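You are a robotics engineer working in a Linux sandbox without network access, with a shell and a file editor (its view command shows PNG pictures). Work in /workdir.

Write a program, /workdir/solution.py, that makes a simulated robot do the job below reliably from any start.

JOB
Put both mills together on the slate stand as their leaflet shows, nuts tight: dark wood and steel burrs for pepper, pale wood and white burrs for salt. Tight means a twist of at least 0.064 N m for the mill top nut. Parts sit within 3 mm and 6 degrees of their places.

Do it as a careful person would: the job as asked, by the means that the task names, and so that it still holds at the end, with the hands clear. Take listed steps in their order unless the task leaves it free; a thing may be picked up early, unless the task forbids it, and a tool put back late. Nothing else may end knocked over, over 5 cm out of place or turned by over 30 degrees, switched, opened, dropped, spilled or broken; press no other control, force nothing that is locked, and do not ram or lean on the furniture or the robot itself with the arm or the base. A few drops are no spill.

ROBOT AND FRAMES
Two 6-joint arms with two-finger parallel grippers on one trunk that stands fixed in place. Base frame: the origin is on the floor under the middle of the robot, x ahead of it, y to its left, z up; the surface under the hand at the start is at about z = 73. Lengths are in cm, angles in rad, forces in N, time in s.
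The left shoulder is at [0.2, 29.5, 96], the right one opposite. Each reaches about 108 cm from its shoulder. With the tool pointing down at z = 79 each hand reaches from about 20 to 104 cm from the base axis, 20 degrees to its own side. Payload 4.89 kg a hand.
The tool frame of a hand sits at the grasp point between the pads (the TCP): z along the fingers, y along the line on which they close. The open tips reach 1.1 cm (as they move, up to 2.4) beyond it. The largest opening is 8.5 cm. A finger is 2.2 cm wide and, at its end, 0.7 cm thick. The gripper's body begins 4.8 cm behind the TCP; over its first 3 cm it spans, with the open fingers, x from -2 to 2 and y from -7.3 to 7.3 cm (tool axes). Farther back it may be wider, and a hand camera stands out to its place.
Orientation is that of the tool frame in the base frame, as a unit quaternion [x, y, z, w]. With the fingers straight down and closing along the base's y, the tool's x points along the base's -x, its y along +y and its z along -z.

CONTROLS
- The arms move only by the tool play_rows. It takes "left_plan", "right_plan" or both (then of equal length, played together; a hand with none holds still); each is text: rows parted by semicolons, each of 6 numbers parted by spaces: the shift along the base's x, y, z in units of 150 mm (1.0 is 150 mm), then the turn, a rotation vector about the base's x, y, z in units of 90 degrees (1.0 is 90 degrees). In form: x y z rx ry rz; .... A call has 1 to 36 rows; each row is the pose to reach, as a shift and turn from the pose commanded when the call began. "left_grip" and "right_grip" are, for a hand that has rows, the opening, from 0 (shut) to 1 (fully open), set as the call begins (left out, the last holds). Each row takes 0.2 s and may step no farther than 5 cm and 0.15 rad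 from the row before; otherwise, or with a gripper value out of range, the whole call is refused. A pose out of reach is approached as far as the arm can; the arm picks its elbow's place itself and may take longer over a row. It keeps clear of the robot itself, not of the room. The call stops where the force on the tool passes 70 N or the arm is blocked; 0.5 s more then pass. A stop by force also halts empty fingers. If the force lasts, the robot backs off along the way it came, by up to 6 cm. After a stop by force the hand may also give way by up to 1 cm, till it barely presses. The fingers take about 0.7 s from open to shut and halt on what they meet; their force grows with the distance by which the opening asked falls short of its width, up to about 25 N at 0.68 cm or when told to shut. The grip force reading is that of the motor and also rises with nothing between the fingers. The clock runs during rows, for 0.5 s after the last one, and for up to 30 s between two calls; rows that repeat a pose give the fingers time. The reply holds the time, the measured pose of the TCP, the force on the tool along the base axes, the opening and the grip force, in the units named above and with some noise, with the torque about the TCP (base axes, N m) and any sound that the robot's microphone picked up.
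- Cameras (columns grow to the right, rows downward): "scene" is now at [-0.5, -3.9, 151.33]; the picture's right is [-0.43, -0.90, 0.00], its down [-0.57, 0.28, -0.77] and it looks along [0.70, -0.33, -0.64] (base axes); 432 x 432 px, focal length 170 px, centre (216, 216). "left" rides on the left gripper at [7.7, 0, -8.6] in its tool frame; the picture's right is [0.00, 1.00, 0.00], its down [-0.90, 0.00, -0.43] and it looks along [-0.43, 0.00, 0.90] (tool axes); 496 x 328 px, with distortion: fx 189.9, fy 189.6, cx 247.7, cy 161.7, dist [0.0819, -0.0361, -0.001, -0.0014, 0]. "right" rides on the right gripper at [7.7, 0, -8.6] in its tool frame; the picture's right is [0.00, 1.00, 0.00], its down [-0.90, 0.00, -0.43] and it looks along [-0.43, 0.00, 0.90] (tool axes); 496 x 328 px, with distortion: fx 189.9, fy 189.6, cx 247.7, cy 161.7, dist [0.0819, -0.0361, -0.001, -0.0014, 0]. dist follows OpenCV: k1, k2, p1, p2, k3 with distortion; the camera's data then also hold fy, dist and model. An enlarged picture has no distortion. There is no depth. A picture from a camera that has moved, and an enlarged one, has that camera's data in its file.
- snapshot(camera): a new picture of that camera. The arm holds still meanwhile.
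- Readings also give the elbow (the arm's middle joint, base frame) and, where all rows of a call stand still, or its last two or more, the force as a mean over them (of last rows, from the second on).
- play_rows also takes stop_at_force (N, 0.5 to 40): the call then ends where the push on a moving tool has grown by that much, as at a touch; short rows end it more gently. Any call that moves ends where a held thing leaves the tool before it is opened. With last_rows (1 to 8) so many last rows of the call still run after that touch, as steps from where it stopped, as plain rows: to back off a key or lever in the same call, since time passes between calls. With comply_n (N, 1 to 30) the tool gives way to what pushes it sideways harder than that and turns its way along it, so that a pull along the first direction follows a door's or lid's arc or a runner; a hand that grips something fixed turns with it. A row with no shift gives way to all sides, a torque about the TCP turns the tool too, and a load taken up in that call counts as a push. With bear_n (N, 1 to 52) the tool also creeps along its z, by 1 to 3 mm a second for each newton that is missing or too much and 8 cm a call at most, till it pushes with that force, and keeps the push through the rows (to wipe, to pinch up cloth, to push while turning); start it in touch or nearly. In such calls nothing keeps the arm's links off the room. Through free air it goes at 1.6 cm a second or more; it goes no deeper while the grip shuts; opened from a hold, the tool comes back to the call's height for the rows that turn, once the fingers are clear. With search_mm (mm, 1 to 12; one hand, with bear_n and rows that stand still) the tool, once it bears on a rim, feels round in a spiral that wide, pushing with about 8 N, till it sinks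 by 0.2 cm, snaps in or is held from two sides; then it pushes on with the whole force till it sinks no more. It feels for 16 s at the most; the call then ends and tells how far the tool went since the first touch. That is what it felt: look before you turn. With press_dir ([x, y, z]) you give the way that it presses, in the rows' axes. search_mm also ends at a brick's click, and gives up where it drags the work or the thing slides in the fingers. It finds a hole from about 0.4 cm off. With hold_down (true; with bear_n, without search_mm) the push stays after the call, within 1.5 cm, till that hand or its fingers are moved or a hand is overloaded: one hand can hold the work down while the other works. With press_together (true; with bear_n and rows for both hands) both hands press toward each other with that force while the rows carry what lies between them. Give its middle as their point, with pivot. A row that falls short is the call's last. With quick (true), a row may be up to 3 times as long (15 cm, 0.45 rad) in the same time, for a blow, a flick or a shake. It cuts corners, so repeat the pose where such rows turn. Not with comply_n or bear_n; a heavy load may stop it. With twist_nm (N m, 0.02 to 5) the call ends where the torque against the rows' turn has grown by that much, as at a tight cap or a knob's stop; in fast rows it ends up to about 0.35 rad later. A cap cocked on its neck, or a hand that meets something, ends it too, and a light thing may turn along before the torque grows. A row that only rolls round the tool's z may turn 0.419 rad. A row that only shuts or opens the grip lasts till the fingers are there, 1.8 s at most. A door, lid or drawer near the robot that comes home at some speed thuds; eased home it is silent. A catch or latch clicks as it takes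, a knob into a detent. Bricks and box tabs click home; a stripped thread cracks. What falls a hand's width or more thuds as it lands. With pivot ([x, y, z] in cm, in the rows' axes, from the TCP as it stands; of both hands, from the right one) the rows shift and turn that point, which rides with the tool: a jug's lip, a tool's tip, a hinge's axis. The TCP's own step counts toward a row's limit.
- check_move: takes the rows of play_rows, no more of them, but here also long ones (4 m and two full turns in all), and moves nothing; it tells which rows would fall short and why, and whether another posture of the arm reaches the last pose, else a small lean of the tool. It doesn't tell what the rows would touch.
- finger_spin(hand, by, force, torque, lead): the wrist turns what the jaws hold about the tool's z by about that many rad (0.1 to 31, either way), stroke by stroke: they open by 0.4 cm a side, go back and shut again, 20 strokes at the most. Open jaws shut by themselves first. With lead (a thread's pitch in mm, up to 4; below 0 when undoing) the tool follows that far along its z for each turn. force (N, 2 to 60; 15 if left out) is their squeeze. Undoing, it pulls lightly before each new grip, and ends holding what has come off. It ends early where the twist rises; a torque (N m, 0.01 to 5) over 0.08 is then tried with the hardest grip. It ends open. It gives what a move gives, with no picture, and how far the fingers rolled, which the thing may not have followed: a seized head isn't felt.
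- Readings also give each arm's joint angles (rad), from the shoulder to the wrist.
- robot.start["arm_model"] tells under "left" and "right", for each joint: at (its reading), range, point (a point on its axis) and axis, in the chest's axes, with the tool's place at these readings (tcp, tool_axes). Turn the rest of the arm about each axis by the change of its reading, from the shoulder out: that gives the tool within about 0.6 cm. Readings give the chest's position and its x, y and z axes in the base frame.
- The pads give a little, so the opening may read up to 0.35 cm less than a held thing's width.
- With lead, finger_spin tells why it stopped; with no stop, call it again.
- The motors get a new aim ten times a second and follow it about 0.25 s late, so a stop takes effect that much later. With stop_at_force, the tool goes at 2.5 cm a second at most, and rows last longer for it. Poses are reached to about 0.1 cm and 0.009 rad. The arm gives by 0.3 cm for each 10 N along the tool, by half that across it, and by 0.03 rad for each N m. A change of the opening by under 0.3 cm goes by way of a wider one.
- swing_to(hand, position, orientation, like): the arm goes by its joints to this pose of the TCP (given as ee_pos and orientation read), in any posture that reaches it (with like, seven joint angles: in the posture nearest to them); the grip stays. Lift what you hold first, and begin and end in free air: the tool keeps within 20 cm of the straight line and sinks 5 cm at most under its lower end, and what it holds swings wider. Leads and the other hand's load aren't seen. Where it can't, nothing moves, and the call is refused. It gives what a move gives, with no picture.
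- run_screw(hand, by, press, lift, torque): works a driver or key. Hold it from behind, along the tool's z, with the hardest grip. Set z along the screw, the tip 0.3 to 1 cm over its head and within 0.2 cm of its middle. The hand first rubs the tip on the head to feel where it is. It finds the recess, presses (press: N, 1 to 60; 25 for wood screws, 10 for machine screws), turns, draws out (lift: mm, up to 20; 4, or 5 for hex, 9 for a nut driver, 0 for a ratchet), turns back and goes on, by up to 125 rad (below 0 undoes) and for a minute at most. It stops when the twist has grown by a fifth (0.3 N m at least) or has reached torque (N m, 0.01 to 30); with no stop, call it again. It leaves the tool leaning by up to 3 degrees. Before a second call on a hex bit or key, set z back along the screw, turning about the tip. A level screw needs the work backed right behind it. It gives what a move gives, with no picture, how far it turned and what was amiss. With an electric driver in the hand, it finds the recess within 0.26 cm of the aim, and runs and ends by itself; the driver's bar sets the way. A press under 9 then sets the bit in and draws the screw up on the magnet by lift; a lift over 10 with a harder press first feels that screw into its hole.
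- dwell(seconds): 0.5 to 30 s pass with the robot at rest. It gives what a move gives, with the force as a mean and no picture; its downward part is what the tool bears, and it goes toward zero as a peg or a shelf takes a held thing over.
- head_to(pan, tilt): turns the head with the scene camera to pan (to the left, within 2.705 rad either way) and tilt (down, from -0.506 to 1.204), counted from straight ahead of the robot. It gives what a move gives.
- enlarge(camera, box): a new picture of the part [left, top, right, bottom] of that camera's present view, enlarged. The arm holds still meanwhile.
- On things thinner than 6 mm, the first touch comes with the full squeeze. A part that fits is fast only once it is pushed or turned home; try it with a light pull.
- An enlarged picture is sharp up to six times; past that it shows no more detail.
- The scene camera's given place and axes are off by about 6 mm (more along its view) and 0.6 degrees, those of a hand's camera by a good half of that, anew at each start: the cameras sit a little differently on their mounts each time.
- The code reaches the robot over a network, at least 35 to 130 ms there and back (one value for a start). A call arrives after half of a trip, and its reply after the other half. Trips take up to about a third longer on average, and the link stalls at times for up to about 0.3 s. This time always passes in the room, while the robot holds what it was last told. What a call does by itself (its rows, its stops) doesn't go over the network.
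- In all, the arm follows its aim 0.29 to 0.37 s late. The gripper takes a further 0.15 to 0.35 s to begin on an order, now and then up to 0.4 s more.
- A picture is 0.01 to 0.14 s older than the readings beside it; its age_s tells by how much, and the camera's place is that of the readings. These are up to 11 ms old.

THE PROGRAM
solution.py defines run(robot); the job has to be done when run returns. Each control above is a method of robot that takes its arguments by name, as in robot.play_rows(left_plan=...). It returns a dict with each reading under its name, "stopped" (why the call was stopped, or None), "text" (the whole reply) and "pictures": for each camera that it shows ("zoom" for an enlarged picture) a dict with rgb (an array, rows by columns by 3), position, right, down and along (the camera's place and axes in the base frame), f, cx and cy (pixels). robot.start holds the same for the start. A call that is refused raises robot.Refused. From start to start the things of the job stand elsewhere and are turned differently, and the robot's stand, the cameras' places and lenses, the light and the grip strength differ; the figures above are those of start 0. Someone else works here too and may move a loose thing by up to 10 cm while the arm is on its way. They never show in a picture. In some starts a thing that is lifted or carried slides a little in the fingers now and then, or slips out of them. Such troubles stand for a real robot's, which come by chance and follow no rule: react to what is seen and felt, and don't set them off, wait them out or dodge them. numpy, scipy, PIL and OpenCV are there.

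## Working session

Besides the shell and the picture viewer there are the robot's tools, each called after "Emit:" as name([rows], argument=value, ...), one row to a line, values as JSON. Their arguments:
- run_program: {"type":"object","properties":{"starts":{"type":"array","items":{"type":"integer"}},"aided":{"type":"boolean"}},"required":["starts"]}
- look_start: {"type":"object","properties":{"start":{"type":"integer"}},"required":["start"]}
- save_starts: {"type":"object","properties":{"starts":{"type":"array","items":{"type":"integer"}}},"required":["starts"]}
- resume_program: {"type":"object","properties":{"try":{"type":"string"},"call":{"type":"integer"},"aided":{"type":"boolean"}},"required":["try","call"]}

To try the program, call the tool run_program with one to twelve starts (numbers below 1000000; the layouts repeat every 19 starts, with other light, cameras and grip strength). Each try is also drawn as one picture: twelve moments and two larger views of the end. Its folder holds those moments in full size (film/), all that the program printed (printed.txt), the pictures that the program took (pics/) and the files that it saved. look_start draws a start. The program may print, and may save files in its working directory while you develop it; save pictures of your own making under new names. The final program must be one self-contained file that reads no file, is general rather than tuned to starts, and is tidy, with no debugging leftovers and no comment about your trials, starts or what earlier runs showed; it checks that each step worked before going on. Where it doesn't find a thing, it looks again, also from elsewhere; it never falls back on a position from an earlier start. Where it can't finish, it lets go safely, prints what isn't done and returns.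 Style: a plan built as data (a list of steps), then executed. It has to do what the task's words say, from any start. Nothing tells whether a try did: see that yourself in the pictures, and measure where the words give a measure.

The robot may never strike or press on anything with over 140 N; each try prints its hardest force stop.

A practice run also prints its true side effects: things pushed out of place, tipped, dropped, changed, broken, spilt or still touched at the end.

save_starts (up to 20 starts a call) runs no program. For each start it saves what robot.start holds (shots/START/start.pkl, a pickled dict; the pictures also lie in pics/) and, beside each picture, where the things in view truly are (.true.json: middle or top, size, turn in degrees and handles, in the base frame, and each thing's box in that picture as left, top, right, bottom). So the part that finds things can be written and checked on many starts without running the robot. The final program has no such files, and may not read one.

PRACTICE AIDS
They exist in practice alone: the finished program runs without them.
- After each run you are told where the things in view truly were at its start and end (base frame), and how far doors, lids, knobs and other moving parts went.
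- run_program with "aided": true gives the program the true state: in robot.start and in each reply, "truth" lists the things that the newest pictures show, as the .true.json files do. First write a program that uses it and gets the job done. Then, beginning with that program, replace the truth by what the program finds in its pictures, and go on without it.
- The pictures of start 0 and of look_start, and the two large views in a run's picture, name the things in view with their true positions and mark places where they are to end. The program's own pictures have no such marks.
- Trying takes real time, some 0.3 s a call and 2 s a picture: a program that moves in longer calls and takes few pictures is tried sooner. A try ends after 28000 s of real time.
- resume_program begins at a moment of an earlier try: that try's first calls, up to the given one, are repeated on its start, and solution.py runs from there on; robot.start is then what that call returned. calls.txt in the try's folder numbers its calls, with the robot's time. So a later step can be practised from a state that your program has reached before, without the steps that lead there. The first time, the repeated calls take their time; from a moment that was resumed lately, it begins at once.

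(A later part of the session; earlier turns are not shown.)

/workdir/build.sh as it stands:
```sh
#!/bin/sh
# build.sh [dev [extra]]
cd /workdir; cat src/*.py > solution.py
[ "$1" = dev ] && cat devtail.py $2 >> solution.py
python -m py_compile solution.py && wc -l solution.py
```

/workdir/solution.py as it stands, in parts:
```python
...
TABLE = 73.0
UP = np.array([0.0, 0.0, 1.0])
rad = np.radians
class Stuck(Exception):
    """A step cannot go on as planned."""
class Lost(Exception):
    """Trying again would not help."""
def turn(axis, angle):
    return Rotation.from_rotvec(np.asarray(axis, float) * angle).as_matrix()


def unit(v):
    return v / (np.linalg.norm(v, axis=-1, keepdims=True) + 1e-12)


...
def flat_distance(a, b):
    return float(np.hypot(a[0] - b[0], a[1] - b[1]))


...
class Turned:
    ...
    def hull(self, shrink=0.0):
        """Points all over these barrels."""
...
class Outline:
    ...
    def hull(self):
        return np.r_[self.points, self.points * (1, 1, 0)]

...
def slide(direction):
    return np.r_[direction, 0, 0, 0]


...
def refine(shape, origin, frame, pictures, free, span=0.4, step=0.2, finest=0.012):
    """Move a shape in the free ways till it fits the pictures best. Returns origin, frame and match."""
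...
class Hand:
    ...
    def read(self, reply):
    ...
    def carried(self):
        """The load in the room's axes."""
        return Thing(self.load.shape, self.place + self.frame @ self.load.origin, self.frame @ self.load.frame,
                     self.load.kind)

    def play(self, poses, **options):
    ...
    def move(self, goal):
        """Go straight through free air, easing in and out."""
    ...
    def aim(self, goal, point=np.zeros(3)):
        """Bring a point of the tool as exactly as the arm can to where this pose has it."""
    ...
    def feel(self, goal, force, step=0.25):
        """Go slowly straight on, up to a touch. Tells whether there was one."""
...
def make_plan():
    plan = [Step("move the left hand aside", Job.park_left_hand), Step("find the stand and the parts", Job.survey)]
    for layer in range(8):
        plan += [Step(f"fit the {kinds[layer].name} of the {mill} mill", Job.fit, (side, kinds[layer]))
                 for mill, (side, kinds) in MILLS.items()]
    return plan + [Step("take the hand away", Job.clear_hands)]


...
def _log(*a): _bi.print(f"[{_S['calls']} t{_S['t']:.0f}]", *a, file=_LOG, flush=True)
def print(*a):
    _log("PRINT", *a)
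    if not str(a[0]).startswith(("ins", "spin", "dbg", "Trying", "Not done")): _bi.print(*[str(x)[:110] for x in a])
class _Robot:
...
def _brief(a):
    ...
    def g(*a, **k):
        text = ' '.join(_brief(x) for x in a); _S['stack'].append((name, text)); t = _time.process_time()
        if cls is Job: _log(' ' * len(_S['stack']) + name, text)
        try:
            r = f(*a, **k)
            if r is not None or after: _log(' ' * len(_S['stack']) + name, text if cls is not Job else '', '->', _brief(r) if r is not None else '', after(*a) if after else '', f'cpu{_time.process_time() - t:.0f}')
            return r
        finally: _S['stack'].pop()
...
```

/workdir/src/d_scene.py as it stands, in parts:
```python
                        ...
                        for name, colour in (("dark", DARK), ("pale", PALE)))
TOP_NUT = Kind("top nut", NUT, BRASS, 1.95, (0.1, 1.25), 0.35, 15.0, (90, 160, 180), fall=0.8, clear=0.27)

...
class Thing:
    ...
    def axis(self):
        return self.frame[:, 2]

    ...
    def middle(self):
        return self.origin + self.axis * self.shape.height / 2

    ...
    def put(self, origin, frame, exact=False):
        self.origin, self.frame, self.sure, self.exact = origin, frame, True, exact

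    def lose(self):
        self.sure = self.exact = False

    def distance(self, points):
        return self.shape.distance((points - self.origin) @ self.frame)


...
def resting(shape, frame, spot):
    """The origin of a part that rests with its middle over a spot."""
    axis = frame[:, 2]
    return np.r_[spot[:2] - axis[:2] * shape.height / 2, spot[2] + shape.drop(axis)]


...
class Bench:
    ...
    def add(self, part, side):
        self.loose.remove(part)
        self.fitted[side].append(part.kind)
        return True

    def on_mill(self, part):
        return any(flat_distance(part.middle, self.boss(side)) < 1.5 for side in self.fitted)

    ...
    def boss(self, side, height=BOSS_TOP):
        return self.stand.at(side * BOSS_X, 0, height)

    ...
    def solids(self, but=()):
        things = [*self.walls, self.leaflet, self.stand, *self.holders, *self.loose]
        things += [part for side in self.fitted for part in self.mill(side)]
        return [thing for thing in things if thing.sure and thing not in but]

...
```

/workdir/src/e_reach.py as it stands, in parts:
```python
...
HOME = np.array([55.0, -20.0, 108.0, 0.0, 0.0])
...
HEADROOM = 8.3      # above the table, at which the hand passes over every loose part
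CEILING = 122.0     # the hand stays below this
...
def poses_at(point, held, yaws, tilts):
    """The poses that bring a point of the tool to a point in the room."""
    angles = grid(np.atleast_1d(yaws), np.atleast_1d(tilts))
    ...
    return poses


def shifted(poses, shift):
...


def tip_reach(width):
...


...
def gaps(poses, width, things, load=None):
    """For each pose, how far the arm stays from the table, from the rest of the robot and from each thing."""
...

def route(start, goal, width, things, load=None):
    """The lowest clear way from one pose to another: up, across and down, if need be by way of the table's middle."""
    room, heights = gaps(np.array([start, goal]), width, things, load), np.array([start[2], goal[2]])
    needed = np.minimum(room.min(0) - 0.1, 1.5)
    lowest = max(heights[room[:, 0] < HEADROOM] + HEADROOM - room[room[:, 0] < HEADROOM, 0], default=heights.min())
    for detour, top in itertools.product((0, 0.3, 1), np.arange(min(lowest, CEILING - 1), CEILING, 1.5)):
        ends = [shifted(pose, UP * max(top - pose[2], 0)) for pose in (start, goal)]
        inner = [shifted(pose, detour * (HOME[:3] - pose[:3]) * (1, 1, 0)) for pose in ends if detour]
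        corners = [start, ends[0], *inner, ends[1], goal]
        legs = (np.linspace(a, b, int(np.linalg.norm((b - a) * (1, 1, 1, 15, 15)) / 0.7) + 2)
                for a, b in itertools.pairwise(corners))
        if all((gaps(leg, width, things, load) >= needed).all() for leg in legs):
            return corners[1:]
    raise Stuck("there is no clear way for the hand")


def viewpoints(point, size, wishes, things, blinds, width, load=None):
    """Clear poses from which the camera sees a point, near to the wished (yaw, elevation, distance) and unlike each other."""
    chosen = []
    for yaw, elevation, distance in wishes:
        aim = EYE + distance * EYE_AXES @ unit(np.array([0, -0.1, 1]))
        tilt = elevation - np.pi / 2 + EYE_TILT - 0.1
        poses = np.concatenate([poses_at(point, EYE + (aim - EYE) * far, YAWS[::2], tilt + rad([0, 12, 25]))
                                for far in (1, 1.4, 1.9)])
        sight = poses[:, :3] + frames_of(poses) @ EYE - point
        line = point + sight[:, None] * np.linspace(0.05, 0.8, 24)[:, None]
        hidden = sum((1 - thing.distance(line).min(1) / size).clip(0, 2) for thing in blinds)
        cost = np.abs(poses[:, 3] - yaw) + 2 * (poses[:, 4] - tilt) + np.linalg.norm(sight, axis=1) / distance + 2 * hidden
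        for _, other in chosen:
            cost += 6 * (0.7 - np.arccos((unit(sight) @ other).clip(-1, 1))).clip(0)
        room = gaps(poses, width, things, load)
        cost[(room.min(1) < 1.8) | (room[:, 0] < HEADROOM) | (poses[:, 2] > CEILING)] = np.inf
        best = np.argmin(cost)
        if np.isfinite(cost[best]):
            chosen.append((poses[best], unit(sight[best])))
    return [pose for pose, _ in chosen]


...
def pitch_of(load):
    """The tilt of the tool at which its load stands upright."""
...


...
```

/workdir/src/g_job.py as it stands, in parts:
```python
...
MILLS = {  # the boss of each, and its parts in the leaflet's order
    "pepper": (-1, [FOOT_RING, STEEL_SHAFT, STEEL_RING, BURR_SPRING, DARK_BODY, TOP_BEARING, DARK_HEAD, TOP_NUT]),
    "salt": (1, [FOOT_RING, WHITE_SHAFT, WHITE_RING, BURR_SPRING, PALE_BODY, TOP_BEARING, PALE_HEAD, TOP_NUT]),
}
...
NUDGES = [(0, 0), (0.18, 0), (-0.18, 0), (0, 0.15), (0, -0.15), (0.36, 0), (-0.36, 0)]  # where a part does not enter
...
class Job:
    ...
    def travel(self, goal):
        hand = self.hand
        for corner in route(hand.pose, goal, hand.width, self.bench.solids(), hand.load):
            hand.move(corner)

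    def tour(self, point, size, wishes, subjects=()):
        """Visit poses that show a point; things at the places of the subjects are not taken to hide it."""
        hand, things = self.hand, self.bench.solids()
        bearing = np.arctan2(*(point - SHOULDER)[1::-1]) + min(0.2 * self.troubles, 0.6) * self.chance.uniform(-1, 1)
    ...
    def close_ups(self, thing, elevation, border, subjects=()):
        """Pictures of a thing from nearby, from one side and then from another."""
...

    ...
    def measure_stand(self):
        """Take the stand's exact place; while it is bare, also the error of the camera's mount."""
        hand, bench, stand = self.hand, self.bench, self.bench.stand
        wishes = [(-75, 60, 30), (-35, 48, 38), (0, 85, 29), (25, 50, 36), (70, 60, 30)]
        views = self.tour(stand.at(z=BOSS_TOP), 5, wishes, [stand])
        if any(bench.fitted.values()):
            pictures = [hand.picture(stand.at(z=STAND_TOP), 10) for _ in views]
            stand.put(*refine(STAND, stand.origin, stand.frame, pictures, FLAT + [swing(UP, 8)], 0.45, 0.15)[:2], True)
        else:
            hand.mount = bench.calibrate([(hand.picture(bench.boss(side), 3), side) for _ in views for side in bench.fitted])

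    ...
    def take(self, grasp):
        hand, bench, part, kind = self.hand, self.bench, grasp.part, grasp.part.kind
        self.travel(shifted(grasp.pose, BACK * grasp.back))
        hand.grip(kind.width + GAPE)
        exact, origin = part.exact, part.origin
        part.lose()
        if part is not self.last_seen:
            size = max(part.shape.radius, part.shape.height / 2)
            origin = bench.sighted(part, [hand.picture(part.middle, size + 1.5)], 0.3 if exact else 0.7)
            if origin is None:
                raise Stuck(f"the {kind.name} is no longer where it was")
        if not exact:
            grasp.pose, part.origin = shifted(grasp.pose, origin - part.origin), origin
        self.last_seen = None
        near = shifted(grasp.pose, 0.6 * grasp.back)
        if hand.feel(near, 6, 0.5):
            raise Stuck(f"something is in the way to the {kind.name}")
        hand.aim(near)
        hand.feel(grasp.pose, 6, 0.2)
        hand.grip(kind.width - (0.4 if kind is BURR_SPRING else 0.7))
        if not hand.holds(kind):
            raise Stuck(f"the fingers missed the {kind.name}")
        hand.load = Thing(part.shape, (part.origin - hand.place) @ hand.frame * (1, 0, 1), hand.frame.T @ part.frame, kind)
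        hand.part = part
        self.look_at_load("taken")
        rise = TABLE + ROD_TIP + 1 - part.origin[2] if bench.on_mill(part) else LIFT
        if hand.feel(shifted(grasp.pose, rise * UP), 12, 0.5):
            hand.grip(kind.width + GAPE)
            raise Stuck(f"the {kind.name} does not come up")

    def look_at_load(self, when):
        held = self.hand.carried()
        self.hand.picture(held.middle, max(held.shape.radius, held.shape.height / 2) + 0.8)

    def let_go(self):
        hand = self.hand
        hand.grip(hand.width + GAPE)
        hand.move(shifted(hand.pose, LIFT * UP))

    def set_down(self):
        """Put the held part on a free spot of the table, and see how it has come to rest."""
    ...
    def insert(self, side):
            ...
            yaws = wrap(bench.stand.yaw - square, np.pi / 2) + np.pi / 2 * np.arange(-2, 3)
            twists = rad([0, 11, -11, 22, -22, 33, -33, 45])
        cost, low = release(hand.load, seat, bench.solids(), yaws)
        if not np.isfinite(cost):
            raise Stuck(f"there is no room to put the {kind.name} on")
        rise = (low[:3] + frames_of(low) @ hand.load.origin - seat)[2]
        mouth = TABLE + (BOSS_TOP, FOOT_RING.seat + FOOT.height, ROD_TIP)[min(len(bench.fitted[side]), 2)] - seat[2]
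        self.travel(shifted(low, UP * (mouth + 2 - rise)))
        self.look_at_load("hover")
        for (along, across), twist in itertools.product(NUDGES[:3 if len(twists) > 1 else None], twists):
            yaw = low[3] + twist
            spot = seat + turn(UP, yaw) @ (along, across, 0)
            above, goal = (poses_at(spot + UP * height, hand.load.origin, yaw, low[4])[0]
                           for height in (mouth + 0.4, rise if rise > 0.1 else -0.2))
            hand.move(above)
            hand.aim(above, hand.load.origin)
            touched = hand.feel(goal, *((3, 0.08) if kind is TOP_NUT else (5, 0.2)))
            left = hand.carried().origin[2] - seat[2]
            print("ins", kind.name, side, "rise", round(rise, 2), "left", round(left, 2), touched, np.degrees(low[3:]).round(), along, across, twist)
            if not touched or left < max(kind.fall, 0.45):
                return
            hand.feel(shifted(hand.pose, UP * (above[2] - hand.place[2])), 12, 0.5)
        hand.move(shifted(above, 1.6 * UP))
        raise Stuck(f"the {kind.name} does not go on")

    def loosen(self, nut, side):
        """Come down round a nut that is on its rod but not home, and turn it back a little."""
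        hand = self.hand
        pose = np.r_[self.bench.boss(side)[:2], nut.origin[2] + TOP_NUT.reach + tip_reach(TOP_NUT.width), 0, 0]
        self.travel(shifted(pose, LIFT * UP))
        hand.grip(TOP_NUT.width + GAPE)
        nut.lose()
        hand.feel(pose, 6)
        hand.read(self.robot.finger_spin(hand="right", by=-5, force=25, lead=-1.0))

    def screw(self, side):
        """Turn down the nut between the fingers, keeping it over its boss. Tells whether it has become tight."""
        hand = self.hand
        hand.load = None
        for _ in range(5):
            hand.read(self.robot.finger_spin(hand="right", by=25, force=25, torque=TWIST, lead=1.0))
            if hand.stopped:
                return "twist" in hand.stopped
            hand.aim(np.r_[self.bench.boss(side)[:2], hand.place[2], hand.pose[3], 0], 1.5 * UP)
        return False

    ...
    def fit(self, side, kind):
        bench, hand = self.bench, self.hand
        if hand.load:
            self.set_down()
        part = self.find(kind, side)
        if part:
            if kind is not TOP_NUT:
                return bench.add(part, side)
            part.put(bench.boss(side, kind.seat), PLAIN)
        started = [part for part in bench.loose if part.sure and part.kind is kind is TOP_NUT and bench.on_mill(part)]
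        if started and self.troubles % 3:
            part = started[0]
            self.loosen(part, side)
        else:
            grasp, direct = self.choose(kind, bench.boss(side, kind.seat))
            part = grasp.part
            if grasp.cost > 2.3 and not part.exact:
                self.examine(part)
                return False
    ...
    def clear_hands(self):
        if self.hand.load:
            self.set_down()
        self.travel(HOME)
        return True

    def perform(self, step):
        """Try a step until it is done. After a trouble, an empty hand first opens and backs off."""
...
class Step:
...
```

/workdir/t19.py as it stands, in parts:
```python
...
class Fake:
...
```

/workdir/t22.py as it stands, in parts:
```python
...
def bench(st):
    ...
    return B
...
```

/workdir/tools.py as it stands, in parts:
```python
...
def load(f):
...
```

```bash
cd /workdir && cp -r src /tmp/src_014 && cp solution.py sol_014.py && python - <<'E'
p='src/e_reach.py'; s=open(p).read()
a=s.index("def route("); b=s.index("def viewpoints(")
s=s[:a]+'''def route(start, goal, width, things, load=None):
    """The lowest clear way from one pose to another: up, across and down, if need be by way of the table's middle."""
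    ends = np.array([start, goal])
    room = gaps(ends, width, things, load)
    needed = np.minimum(room.min(0) - 0.1, 1.5)

    def clear(poses):
        return (gaps(poses, width, things, load) >= needed).all(-1)

    above = shifted(ends[:, None], np.arange(1, 45)[:, None] * UP)
    free_rise = np.logical_and.accumulate(clear(above), 1).sum(1)
    low = room[:, 0] < HEADROOM
    lowest = min(max(ends[low, 2] + HEADROOM - room[low, 0], default=ends[:, 2].min()), CEILING - 1)
    for detour, top in itertools.product((0, 0.3, 1), np.arange(lowest, CEILING, 1.5)):
        first, last = shifted(ends, (top - ends[:, 2]).clip(0, free_rise)[:, None] * UP)
        inner = [np.r_[pose[:2] + detour * (HOME - pose)[:2], max(top, pose[2]), pose[3], (1 - detour) * pose[4]]
                 for pose in (first, last) if detour]
        corners = [start, first, *inner, last, goal]
        if all(clear(np.linspace(a, b, int(np.linalg.norm((b - a) * (1, 1, 1, 15, 15)) / 0.7) + 2)).all()
               for a, b in itertools.pairwise(corners)):
            return corners[1:]
    raise Stuck("there is no clear way for the hand")


'''+s[b:]
open(p,'w').write(s)

p='src/g_job.py'; s=open(p).read()
s=s.replace("wishes = [(-75, 60, 30), (-35, 48, 38), (0, 85, 29), (25, 50, 36), (70, 60, 30)]","wishes = [(-80, 64, 20), (-35, 48, 38), (0, 85, 29), (25, 48, 20), (80, 64, 20)]")
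s=s.replace('''        self.look_at_load("taken")
''','')
a=s.index("    def look_at_load"); b=s.index("    def let_go")
s=s[:a]+'''    def follow_slide(self):
        """See whether the load, which hangs upright, has slid down in the fingers."""
        hand, held = self.hand, self.hand.carried()
        if not held.shape.speckled:
            picture = hand.picture(held.middle, max(held.shape.radius, held.shape.height / 2) + 0.8)
            origin, _, score = refine(held.shape, held.origin - 0.3 * UP, held.frame, [picture], [slide(UP)], 0.7, 0.1, 0.02)
            print("dbg slide", held.kind.name, round(origin[2] - held.origin[2], 2), round(score, 2))
            if score > 0.25 and origin[2] < held.origin[2] - 0.2:
                hand.load.origin = (origin - hand.place) @ hand.frame

'''+s[b:]
a=s.index('''        self.look_at_load("hover")'''); b=s.index("    def loosen")
s=s[:a]+'''        for (along, across), twist in itertools.product(NUDGES[:3 if len(twists) > 1 else None], twists):
            if not twist:
                self.follow_slide()
            yaw = low[3] + twist
            spot = seat + turn(UP, yaw) @ (along, across, 0)
            above, goal = (poses_at(spot + UP * height, hand.load.origin, yaw, low[4])[0]
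                           for height in (mouth + 0.5, rise if rise > 0.1 else -0.25))
            hand.move(above)
            hand.aim(above, hand.load.origin)
            touched = hand.feel(goal, *((3, 0.08) if kind is TOP_NUT else (5, 0.2)))
            left = hand.carried().origin[2] - seat[2]
            print("ins", kind.name, side, "rise", round(rise, 2), "left", round(left, 2), touched, np.degrees(low[3:]).round(), along, across, twist)
            if not touched or left < max(kind.fall, 0.45) or kind is TOP_NUT:  # lifting a nut would draw its shaft out
                return
            hand.feel(shifted(hand.pose, UP * (above[2] - hand.place[2])), 12, 0.5)
        hand.move(shifted(above, 1.6 * UP))
        raise Stuck(f"the {kind.name} does not go on")

'''+s[b:]
s=s.replace('''        hand = self.hand
        hand.load = None
        for _ in range(5):''','''        hand = self.hand
        hand.load = None
        place = self.bench.boss(side, TOP_NUT.seat + 0.6 + tip_reach(TOP_NUT.width))
        for _ in range(5):''')
s=s.replace("hand.aim(np.r_[self.bench.boss(side)[:2], hand.place[2], hand.pose[3], 0], 1.5 * UP)","hand.aim(np.r_[place, hand.pose[3], 0], 1.5 * UP)")
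s=s.replace('''        started = [part for part in bench.loose if part.sure and part.kind is kind is TOP_NUT and bench.on_mill(part)]
        if started and self.troubles % 3:''','''        started = [part for part in bench.loose if part.sure and part.kind is kind is TOP_NUT and part.axis[2] > 0.9
                   and flat_distance(part.origin, bench.boss(side)) < 0.45]
        if started:''')
s=s.replace('''        if self.hand.load:
            self.set_down()
        self.travel(HOME)''','''        hand = self.hand
        if hand.load and self.troubles:
            hand.feel(shifted(hand.pose, (TABLE - hand.place[2]) * UP), 4)
            self.let_go()
        elif hand.load:
            self.set_down()
        self.travel(HOME)''')
open(p,'w').write(s)
p='src/d_scene.py'; s=open(p).read()
s=s.replace("15.0, (90, 160, 180), fall=0.8, clear=0.27)","15.0, (90, 160, 180), fall=0.8, clear=0.27)")
open(p,'w').write(s)
E
cat > t26.py <<'E'
# mock: every kind dropped in every attitude at random places; does the plan get it home?
from t19 import *
import dev
dev.print=lambda *a:out.append(a[0][14:50]) if a[0].startswith('Trying') else None
def trial(st,layer,lean,rng):
    global out
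    R=Fake(st); J=Job(R); B=J.bench=bench(st); B.fitted={-1:[],1:[]}; out=[]
    side=int(rng.choice([-1,1])); kinds=dict(MILLS.values())
    for l in range(layer):
        for s in (-1,1): B.add(next(p for p in B.loose if p.kind is kinds[s][l]),s)
    kind=kinds[side][layer]; parts=[p for p in B.loose if p.kind is kind]; part=parts[0]
    for p in parts[1:]: B.loose.remove(p)
    o=part.middle; part.lose()
    while True:
        F=turn(UP,rng.uniform(0,6.3))@turn((0,1,0),rad(lean)); spot=np.r_[(o+rng.uniform(0,0.6)*(B.boss(side)-o))[:2]+rng.normal(0,7,2),TABLE]
        org=resting(kind.shape,F,spot); pts=org+kind.shape.hull()@F.T
        if spot[0]>30 and all(t.distance(pts).min()>0.02 for t in B.solids()): break
    part.put(org,F,True)
    J.hand.picture=lambda *a:None; B.sighted=lambda p,*a:p.origin; J.follow_slide=lambda:None
    J.seated=lambda *a:True
    J.examine=lambda p:(list(J.close_ups(p,52,2.2)),p.put(p.origin,p.frame,True),out.append(f'ex z{p.axis[2]:.1f}'))
    def find(k,s):
        if not part.sure: raise Lost('lost')
    J.find=find; t0=J.take
    def take(g): out.append(f'{"" if g.part is part else g.part.kind.name} c{g.cost:.1f} y{np.degrees(g.pose[3]):.0f} t{np.degrees(g.pose[4]):.0f} p{np.degrees(pitch_of(g.load)):.0f}'); R.armed=True; R.closing=False; R.kw=g.part.kind.width; t0(g)
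    J.take=take; J.hand.holds=lambda k:True; t=time.time()
    try: J.perform(Step('',Job.fit,(side,kind))); ok='ok  '
    except Lost as e: ok='FAIL'
    builtins.print(ok,st,kind.name,lean,spot[:2].round(),f'room {min(t.distance(pts).min() for t in B.solids([part]) if not B.on_mill(t) or t is B.stand):.1f}',f'cpu{time.time()-t:.0f}','; '.join(out)[:200],flush=True)
rng=np.random.default_rng(int(sys.argv[1]))
for rep in range(int(sys.argv[2])):
  for layer,k in enumerate(MILLS['pepper'][1]):
    for lean in k.rests: trial(int(rng.choice([0,1,2,3,4,5,6,7,9,11,13,16,18])),layer,lean,rng)
E
export OMP_NUM_THREADS=1; (timeout 560 python t26.py 1 2 > /tmp/m1.txt 2>&1 & timeout 560 python t26.py 2 2 > /tmp/m2.txt 2>&1; wait); cat /tmp/m1.txt /tmp/m2.txt | sort -k3,5 | cut -c1-230
```

```text
ok   4 dark body 180 [ 53. -10.] room 10.3 cpu9  c3.2 y0 t-45 p135; ex z-0.0;  c2.2 y9 t-20 p71
ok   5 dark body 180 [69.  4.] room 6.2 cpu10  c3.2 y-5 t-45 p135; ex z-0.0;  c2.2 y-51 t-20 p71
ok   6 dark body 180 [71.  5.] room 3.7 cpu10  c3.2 y0 t-45 p135; ex z-0.0;  c2.2 y-9 t-20 p71
ok   2 dark body 91 [46.  5.] room 8.0 cpu2  c2.2 y-41 t-20 p71
ok   3 dark body 91 [ 71. -17.] room 3.0 cpu2  c2.2 y3 t-20 p71
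ok   7 dark body 91 [ 54. -10.] room 2.2 cpu2  c2.3 y74 t20 p-71
ok   5 dark head 100 [39.  2.] room 11.6 cpu2  c2.2 y-12 t25 p-75
ok   6 dark head 100 [50. -4.] room 11.4 cpu2  c2.3 y-70 t25 p-75
ok   9 dark head 100 [ 42. -41.] room 1.5 cpu21  c1.6 y-42 t0 p100; ex z1.0;  c1.1 y0 t0 p0
ok   2 dark head 128 [ 53. -11.] room 2.9 cpu2  c3.3 y-97 t55 p-73
ok   7 dark head 128 [44. -2.] room 11.8 cpu2  c3.7 y176 t55 p-73
ok   6 dark head 180 [ 57. -15.] room 2.8 cpu19  c2.9 y-10 t-45 p135; ex z0.2;  c1.3 y7 t-5 p74
ok   18 dark head 79 [ 50. -24.] room 6.0 cpu2  c1.3 y-3 t5 p-74
ok   0 foot ring 180 [ 47. -35.] room 9.1 cpu32  c2.9 y-55 t-45 p135; ex z0.0;  c1.2 y40 t-5 p85; ex z1.0;  c1.2 y0 t0 p0
ok   13 foot ring 180 [ 55. -59.] room 0.3 cpu24  c3.9 y-45 t-40 p140; ex z0.0;  c2.0 y-40 t-30 p60
ok   16 foot ring 180 [ 59. -15.] room 6.9 cpu22  c2.8 y0 t-45 p135; ex z0.0;  c1.6 y-20 t-20 p70
ok   2 foot ring 180 [ 55. -31.] room 0.1 cpu27  c2.9 y-20 t-45 p135; ex z0.0;  c1.0 y0 t0 p90; ex z1.0;  c1.2 y0 t0 p0
ok   13 foot ring 90 [ 40. -29.] room 2.2 cpu7  c1.7 y-72 t-20 p70
ok   4 foot ring 90 [ 56. -29.] room 1.0 cpu5  c1.9 y58 t-25 p65
ok   6 foot ring 90 [ 46. -27.] room 0.8 cpu5  c2.2 y-17 t35 p-55
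ok   7 foot ring 90 [ 44. -43.] room 7.5 cpu12 pale head c1.1 y0 t0 p0; ex z1.0;  c2.1 y-113 t-30 p60
ok   13 pale body 180 [ 67. -47.] room 0.8 cpu21  c3.7 y15 t-45 p135; ex z-0.0;  c1.3 y17 t0 p91; ex z1.0;  c2.0 y0 t25 p25
ok   3 pale body 91 [ 54. -62.] room 2.8 cpu2  c3.1 y25 t45 p-46
ok   13 pale head 100 [ 72. -56.] room 3.4 cpu10  c3.1 y-153 t0 p100; ex z1.0;  c1.1 y0 t0 p0
ok   18 pale head 128 [ 66. -56.] room 1.4 cpu30  c2.0 y-156 t-15 p113; ex z0.2;  c1.2 y-36 t0 p79; ex z1.0;  c1.1 y0 t0 p0
ok   7 pale head 128 [ 42. -24.] room 6.3 cpu15  c1.8 y147 t-5 p123; ex z0.2;  c1.4 y-50 t-5 p74
FAIL 13 pale head 180 [ 81. -54.] room 0.3 cpu2 the fingers cannot get at the pale h
ok   3 pale head 180 [ 73. -59.] room 7.7 cpu13  c2.9 y-15 t-45 p135; ex z0.2;  c1.3 y7 t-5 p74
ok   6 pale head 180 [ 53. -41.] room 8.8 cpu12  c4.0 y5 t65 p-115; ex z0.2;  c1.3 y0 t5 p-74
ok   2 pale head 79 [ 94. -52.] room 5.8 cpu13  c2.3 y138 t15 p94; ex z1.0;  c1.1 y0 t0 p0
ok   5 pale head 79 [ 45. -24.] room 1.6 cpu2  c1.7 y62 t-5 p74
ok   7 pale head 79 [ 45. -37.] room 4.0 cpu2  c1.4 y-82 t5 p-74
ok   13 spring 90 [ 61. -13.] room 4.1 cpu3  c2.2 y22 t-15 p75
ok   18 spring 90 [ 49. -14.] room 9.9 cpu13 dark head c1.1 y35 t0 p0; ex z1.0;  c2.1 y1 t-15 p75
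ok   5 spring 90 [ 59. -34.] room 2.8 cpu2  c2.9 y-102 t-15 p75
ok   7 spring 90 [ 46. -22.] room 4.2 cpu1  c2.2 y39 t-15 p75
ok   0 steel burr ring 180 [52. 13.] room 1.6 cpu16  c3.0 y0 t-45 p135; ex z0.0;  c1.5 y0 t-15 p75
ok   16 steel burr ring 90 [ 62. -18.] room 4.8 cpu4  c1.7 y-137 t-15 p75
ok   5 steel burr ring 90 [56.  0.] room 8.9 cpu5  c1.6 y-67 t-15 p75
ok   6 steel burr ring 90 [65. 13.] room 9.0 cpu4  c1.6 y-76 t-15 p75
ok   7 steel burr ring 180 [ 63. -50.] room 3.2 cpu19  c3.3 y-105 t-45 p135; ex z0.0;  c1.9 y112 t-20 p70
ok   18 steel burr shaft 93.3 [ 54. -29.] room 1.7 cpu1  c2.7 y-72 t20 p-73
ok   4 steel burr shaft 93.3 [ 82. -13.] room 0.0 cpu2  c3.3 y100 t20 p-73
ok   13 top bearing 180 [ 58. -15.] room 5.8 cpu21  c3.4 y0 t-45 p135; ex z0.4;  c1.2 y0 t0 p66
ok   18 top bearing 180 [ 60. -49.] room 0.8 cpu27  c4.0 y-25 t-40 p140; ex z0.0;  c1.4 y-40 t0 p90; ex z1.0;  c1.2 y0 t0 p0
ok   2 top bearing 180 [81.  8.] room 7.7 cpu16  c3.4 y0 t-45 p135; ex z0.4;  c1.3 y-60 t0 p66
ok   7 top bearing 180 [ 37. -24.] room 12.9 cpu18  c3.5 y-55 t-45 p135; ex z0.4;  c1.3 y-60 t0 p-66
ok   11 top bearing 66 [ 33. -13.] room 6.3 cpu6  c1.3 y55 t0 p-66
ok   13 top bearing 66 [ 56. -12.] room 9.1 cpu5  c1.3 y-58 t0 p66
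ok   4 top bearing 66 [83. -4.] room 0.7 cpu3  c1.9 y17 t0 p66
ok   9 top bearing 66 [ 58. -23.] room 1.5 cpu5  c1.5 y-135 t0 p66
FAIL 6 top bearing 90 [ 73. -21.] room 0.7 cpu1 the fingers cannot get at the top be
ok   16 top bearing 90 [ 60. -49.] room 2.8 cpu2  c2.6 y-93 t15 p-75
ok   16 top bearing 90 [ 65. -52.] room 2.1 cpu16  c2.1 y-133 t-5 p85; ex z1.0;  c1.2 y0 t0 p0
ok   18 top bearing 90 [ 41. -43.] room 15.0 cpu4  c2.0 y-56 t15 p-75
ok   16 top nut 160 [ 33. -16.] room 24.4 cpu31  c2.9 y-84 t-45 p115; ex z0.0;  c2.0 y0 t-15 p75; ex z1.0;  c1.3 y0 t0 p0
ok   2 top nut 160 [ 52. -31.] room 12.4 cpu33  c2.5 y-156 t-30 p130; ex z0.0;  c2.1 y-40 t-15 p75; ex z1.0;  c1.3 y0 t0 p0
ok   7 top nut 160 [ 65. -40.] room 4.0 cpu33  c2.7 y-78 t-25 p135; ex z0.0;  c2.1 y-60 t-15 p75; ex z1.0;  c1.3 y0 t0 p0
ok   9 top nut 160 [ 59. -46.] room 9.8 cpu36  c1.5 y-76 t-5 p155; ex z0.0;  c2.0 y0 t-15 p75; ex z1.0;  c1.3 y0 t0 p0
ok   1 top nut 180 [ 69. -38.] room 4.6 cpu24  c2.8 y5 t-45 p135; ex z0.0;  c1.4 y0 t-5 p85; ex z1.0;  c1.3 y0 t0 p0
ok   13 top nut 180 [ 66. -52.] room 3.9 cpu25  c2.8 y0 t-45 p135; ex z0.0;  c1.2 y-40 t0 p90; ex z1.0;  c1.3 y0 t0 p0
ok   16 top nut 180 [ 50. -35.] room 5.6 cpu33  c2.9 y-45 t-45 p135; ex z0.0;  c1.2 y40 t0 p90; ex z1.0;  c1.3 y0 t0 p0
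ok   9 top nut 180 [ 69. -41.] room 3.6 cpu30  c2.8 y5 t-45 p135; ex z0.0;  c2.0 y0 t-15 p75; ex z1.0;  c1.3 y0 t0 p0
ok   16 top nut 90 [ 40. -12.] room 16.8 cpu13  c2.2 y-133 t-15 p75; ex z1.0;  c1.3 y0 t0 p0
ok   18 top nut 90 [ 80. -59.] room 5.0 cpu4  c1.3 y90 t0 p-90; ex z1.0;  c1.3 y0 t0 p0
ok   18 top nut 90 [ 82. -58.] room 5.9 cpu6  c1.2 y46 t0 p-90; ex z1.0;  c1.3 y0 t0 p0
ok   9 top nut 90 [ 45. -38.] room 1.3 cpu38  c2.5 y102 t-5 p-95; ex z0.0;  c2.3 y180 t-15 p75; ex z1.0;  c1.3 y0 t0 p0
ok   16 white burr ring 180 [ 49. -41.] room 2.4 cpu19  c3.1 y-60 t-45 p135; ex z0.0;  c1.7 y0 t-20 p70
ok   3 white burr ring 90 [ 53. -51.] room 5.5 cpu5  c1.8 y-88 t-20 p70
ok   7 white burr ring 180 [ 42. -54.] room 7.6 cpu21  c3.2 y-90 t-45 p135; ex z0.0;  c1.7 y112 t-15 p75
FAIL 3 white burr shaft 93.3 [ 77. -52.] room 1.6 cpu1 the fingers cannot get at the white 
ok   16 white burr shaft 93.3 [ 62. -50.] room 0.1 cpu18 spring c1.4 y70 t0 p0; ex z1.0;  c1.6 y-18 t-5 p88; ex z-0.1;  c2.3 y3 t-20 p73
```

```bash
cd /workdir && cat > stress.py <<'E'

# ---- development only: forced drops
import os as _os
_rng = np.random.default_rng(int.from_bytes(_os.urandom(4), "big")); _armed = [False]
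_insert = Job.insert
def _insert2(s, side):
    h = s.hand
    if _armed[0]:
        _armed[0] = False; boss = s.bench.boss(side); way = unit((boss - h.place) * (1, 1, 0))
        for _ in range(20):
            pose = shifted(h.pose, _rng.uniform(0, 0.6) * (boss - h.place) * (1, 1, 0) + _rng.uniform(3, 11) * UP)
            if _rng.random() < 0.6: pose[4] += _rng.uniform(-0.6, 0.6)
            rows = shifted(pose, np.array([0.5, 1.5, 3, 4.6, 6.2])[:, None] * way)
            if gaps(np.r_[[pose], rows], h.width + 1.5, s.bench.solids(), h.load).min() > 2: break
        else: return _insert(s, side)
        _log('DROP', h.load.kind.name, _brief(pose)); s.travel(pose)
        h.play(rows, right_grip=min((h.width + 1.2) / 8.5, 1))
    return _insert(s, side)
Job.insert = _insert2
def _run(robot):
    global PATIENCE
    job, plan = Job(robot), make_plan(); job.perform(plan[0]); job.perform(plan[1]); res = []
    first = int(_rng.integers(2))
    for m in (first, 1 - first):
        for step in plan[2 + m:-1:2]:
            t = job.hand.time
            if t > 1650: break
            _armed[0] = a = _rng.random() < 0.6; PATIENCE = t + 650
            try: job.perform(step); ok = True
            except Lost as e: ok = False; _log('LOST', e)
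            _log('RESULT', step.what, a, ok, round(job.hand.time - t))
            if a or not ok: res.append(f"{step.arguments[1].name} {'ok' if ok else 'FAIL'} {job.hand.time - t:.0f}")
            if not ok: break
    PATIENCE = 9999; job.perform(plan[-1]); _bi.print('; '.join(res))
E
./build.sh dev stress.py && cp solution.py sol_015.py
```

```text
1756 solution.py
```

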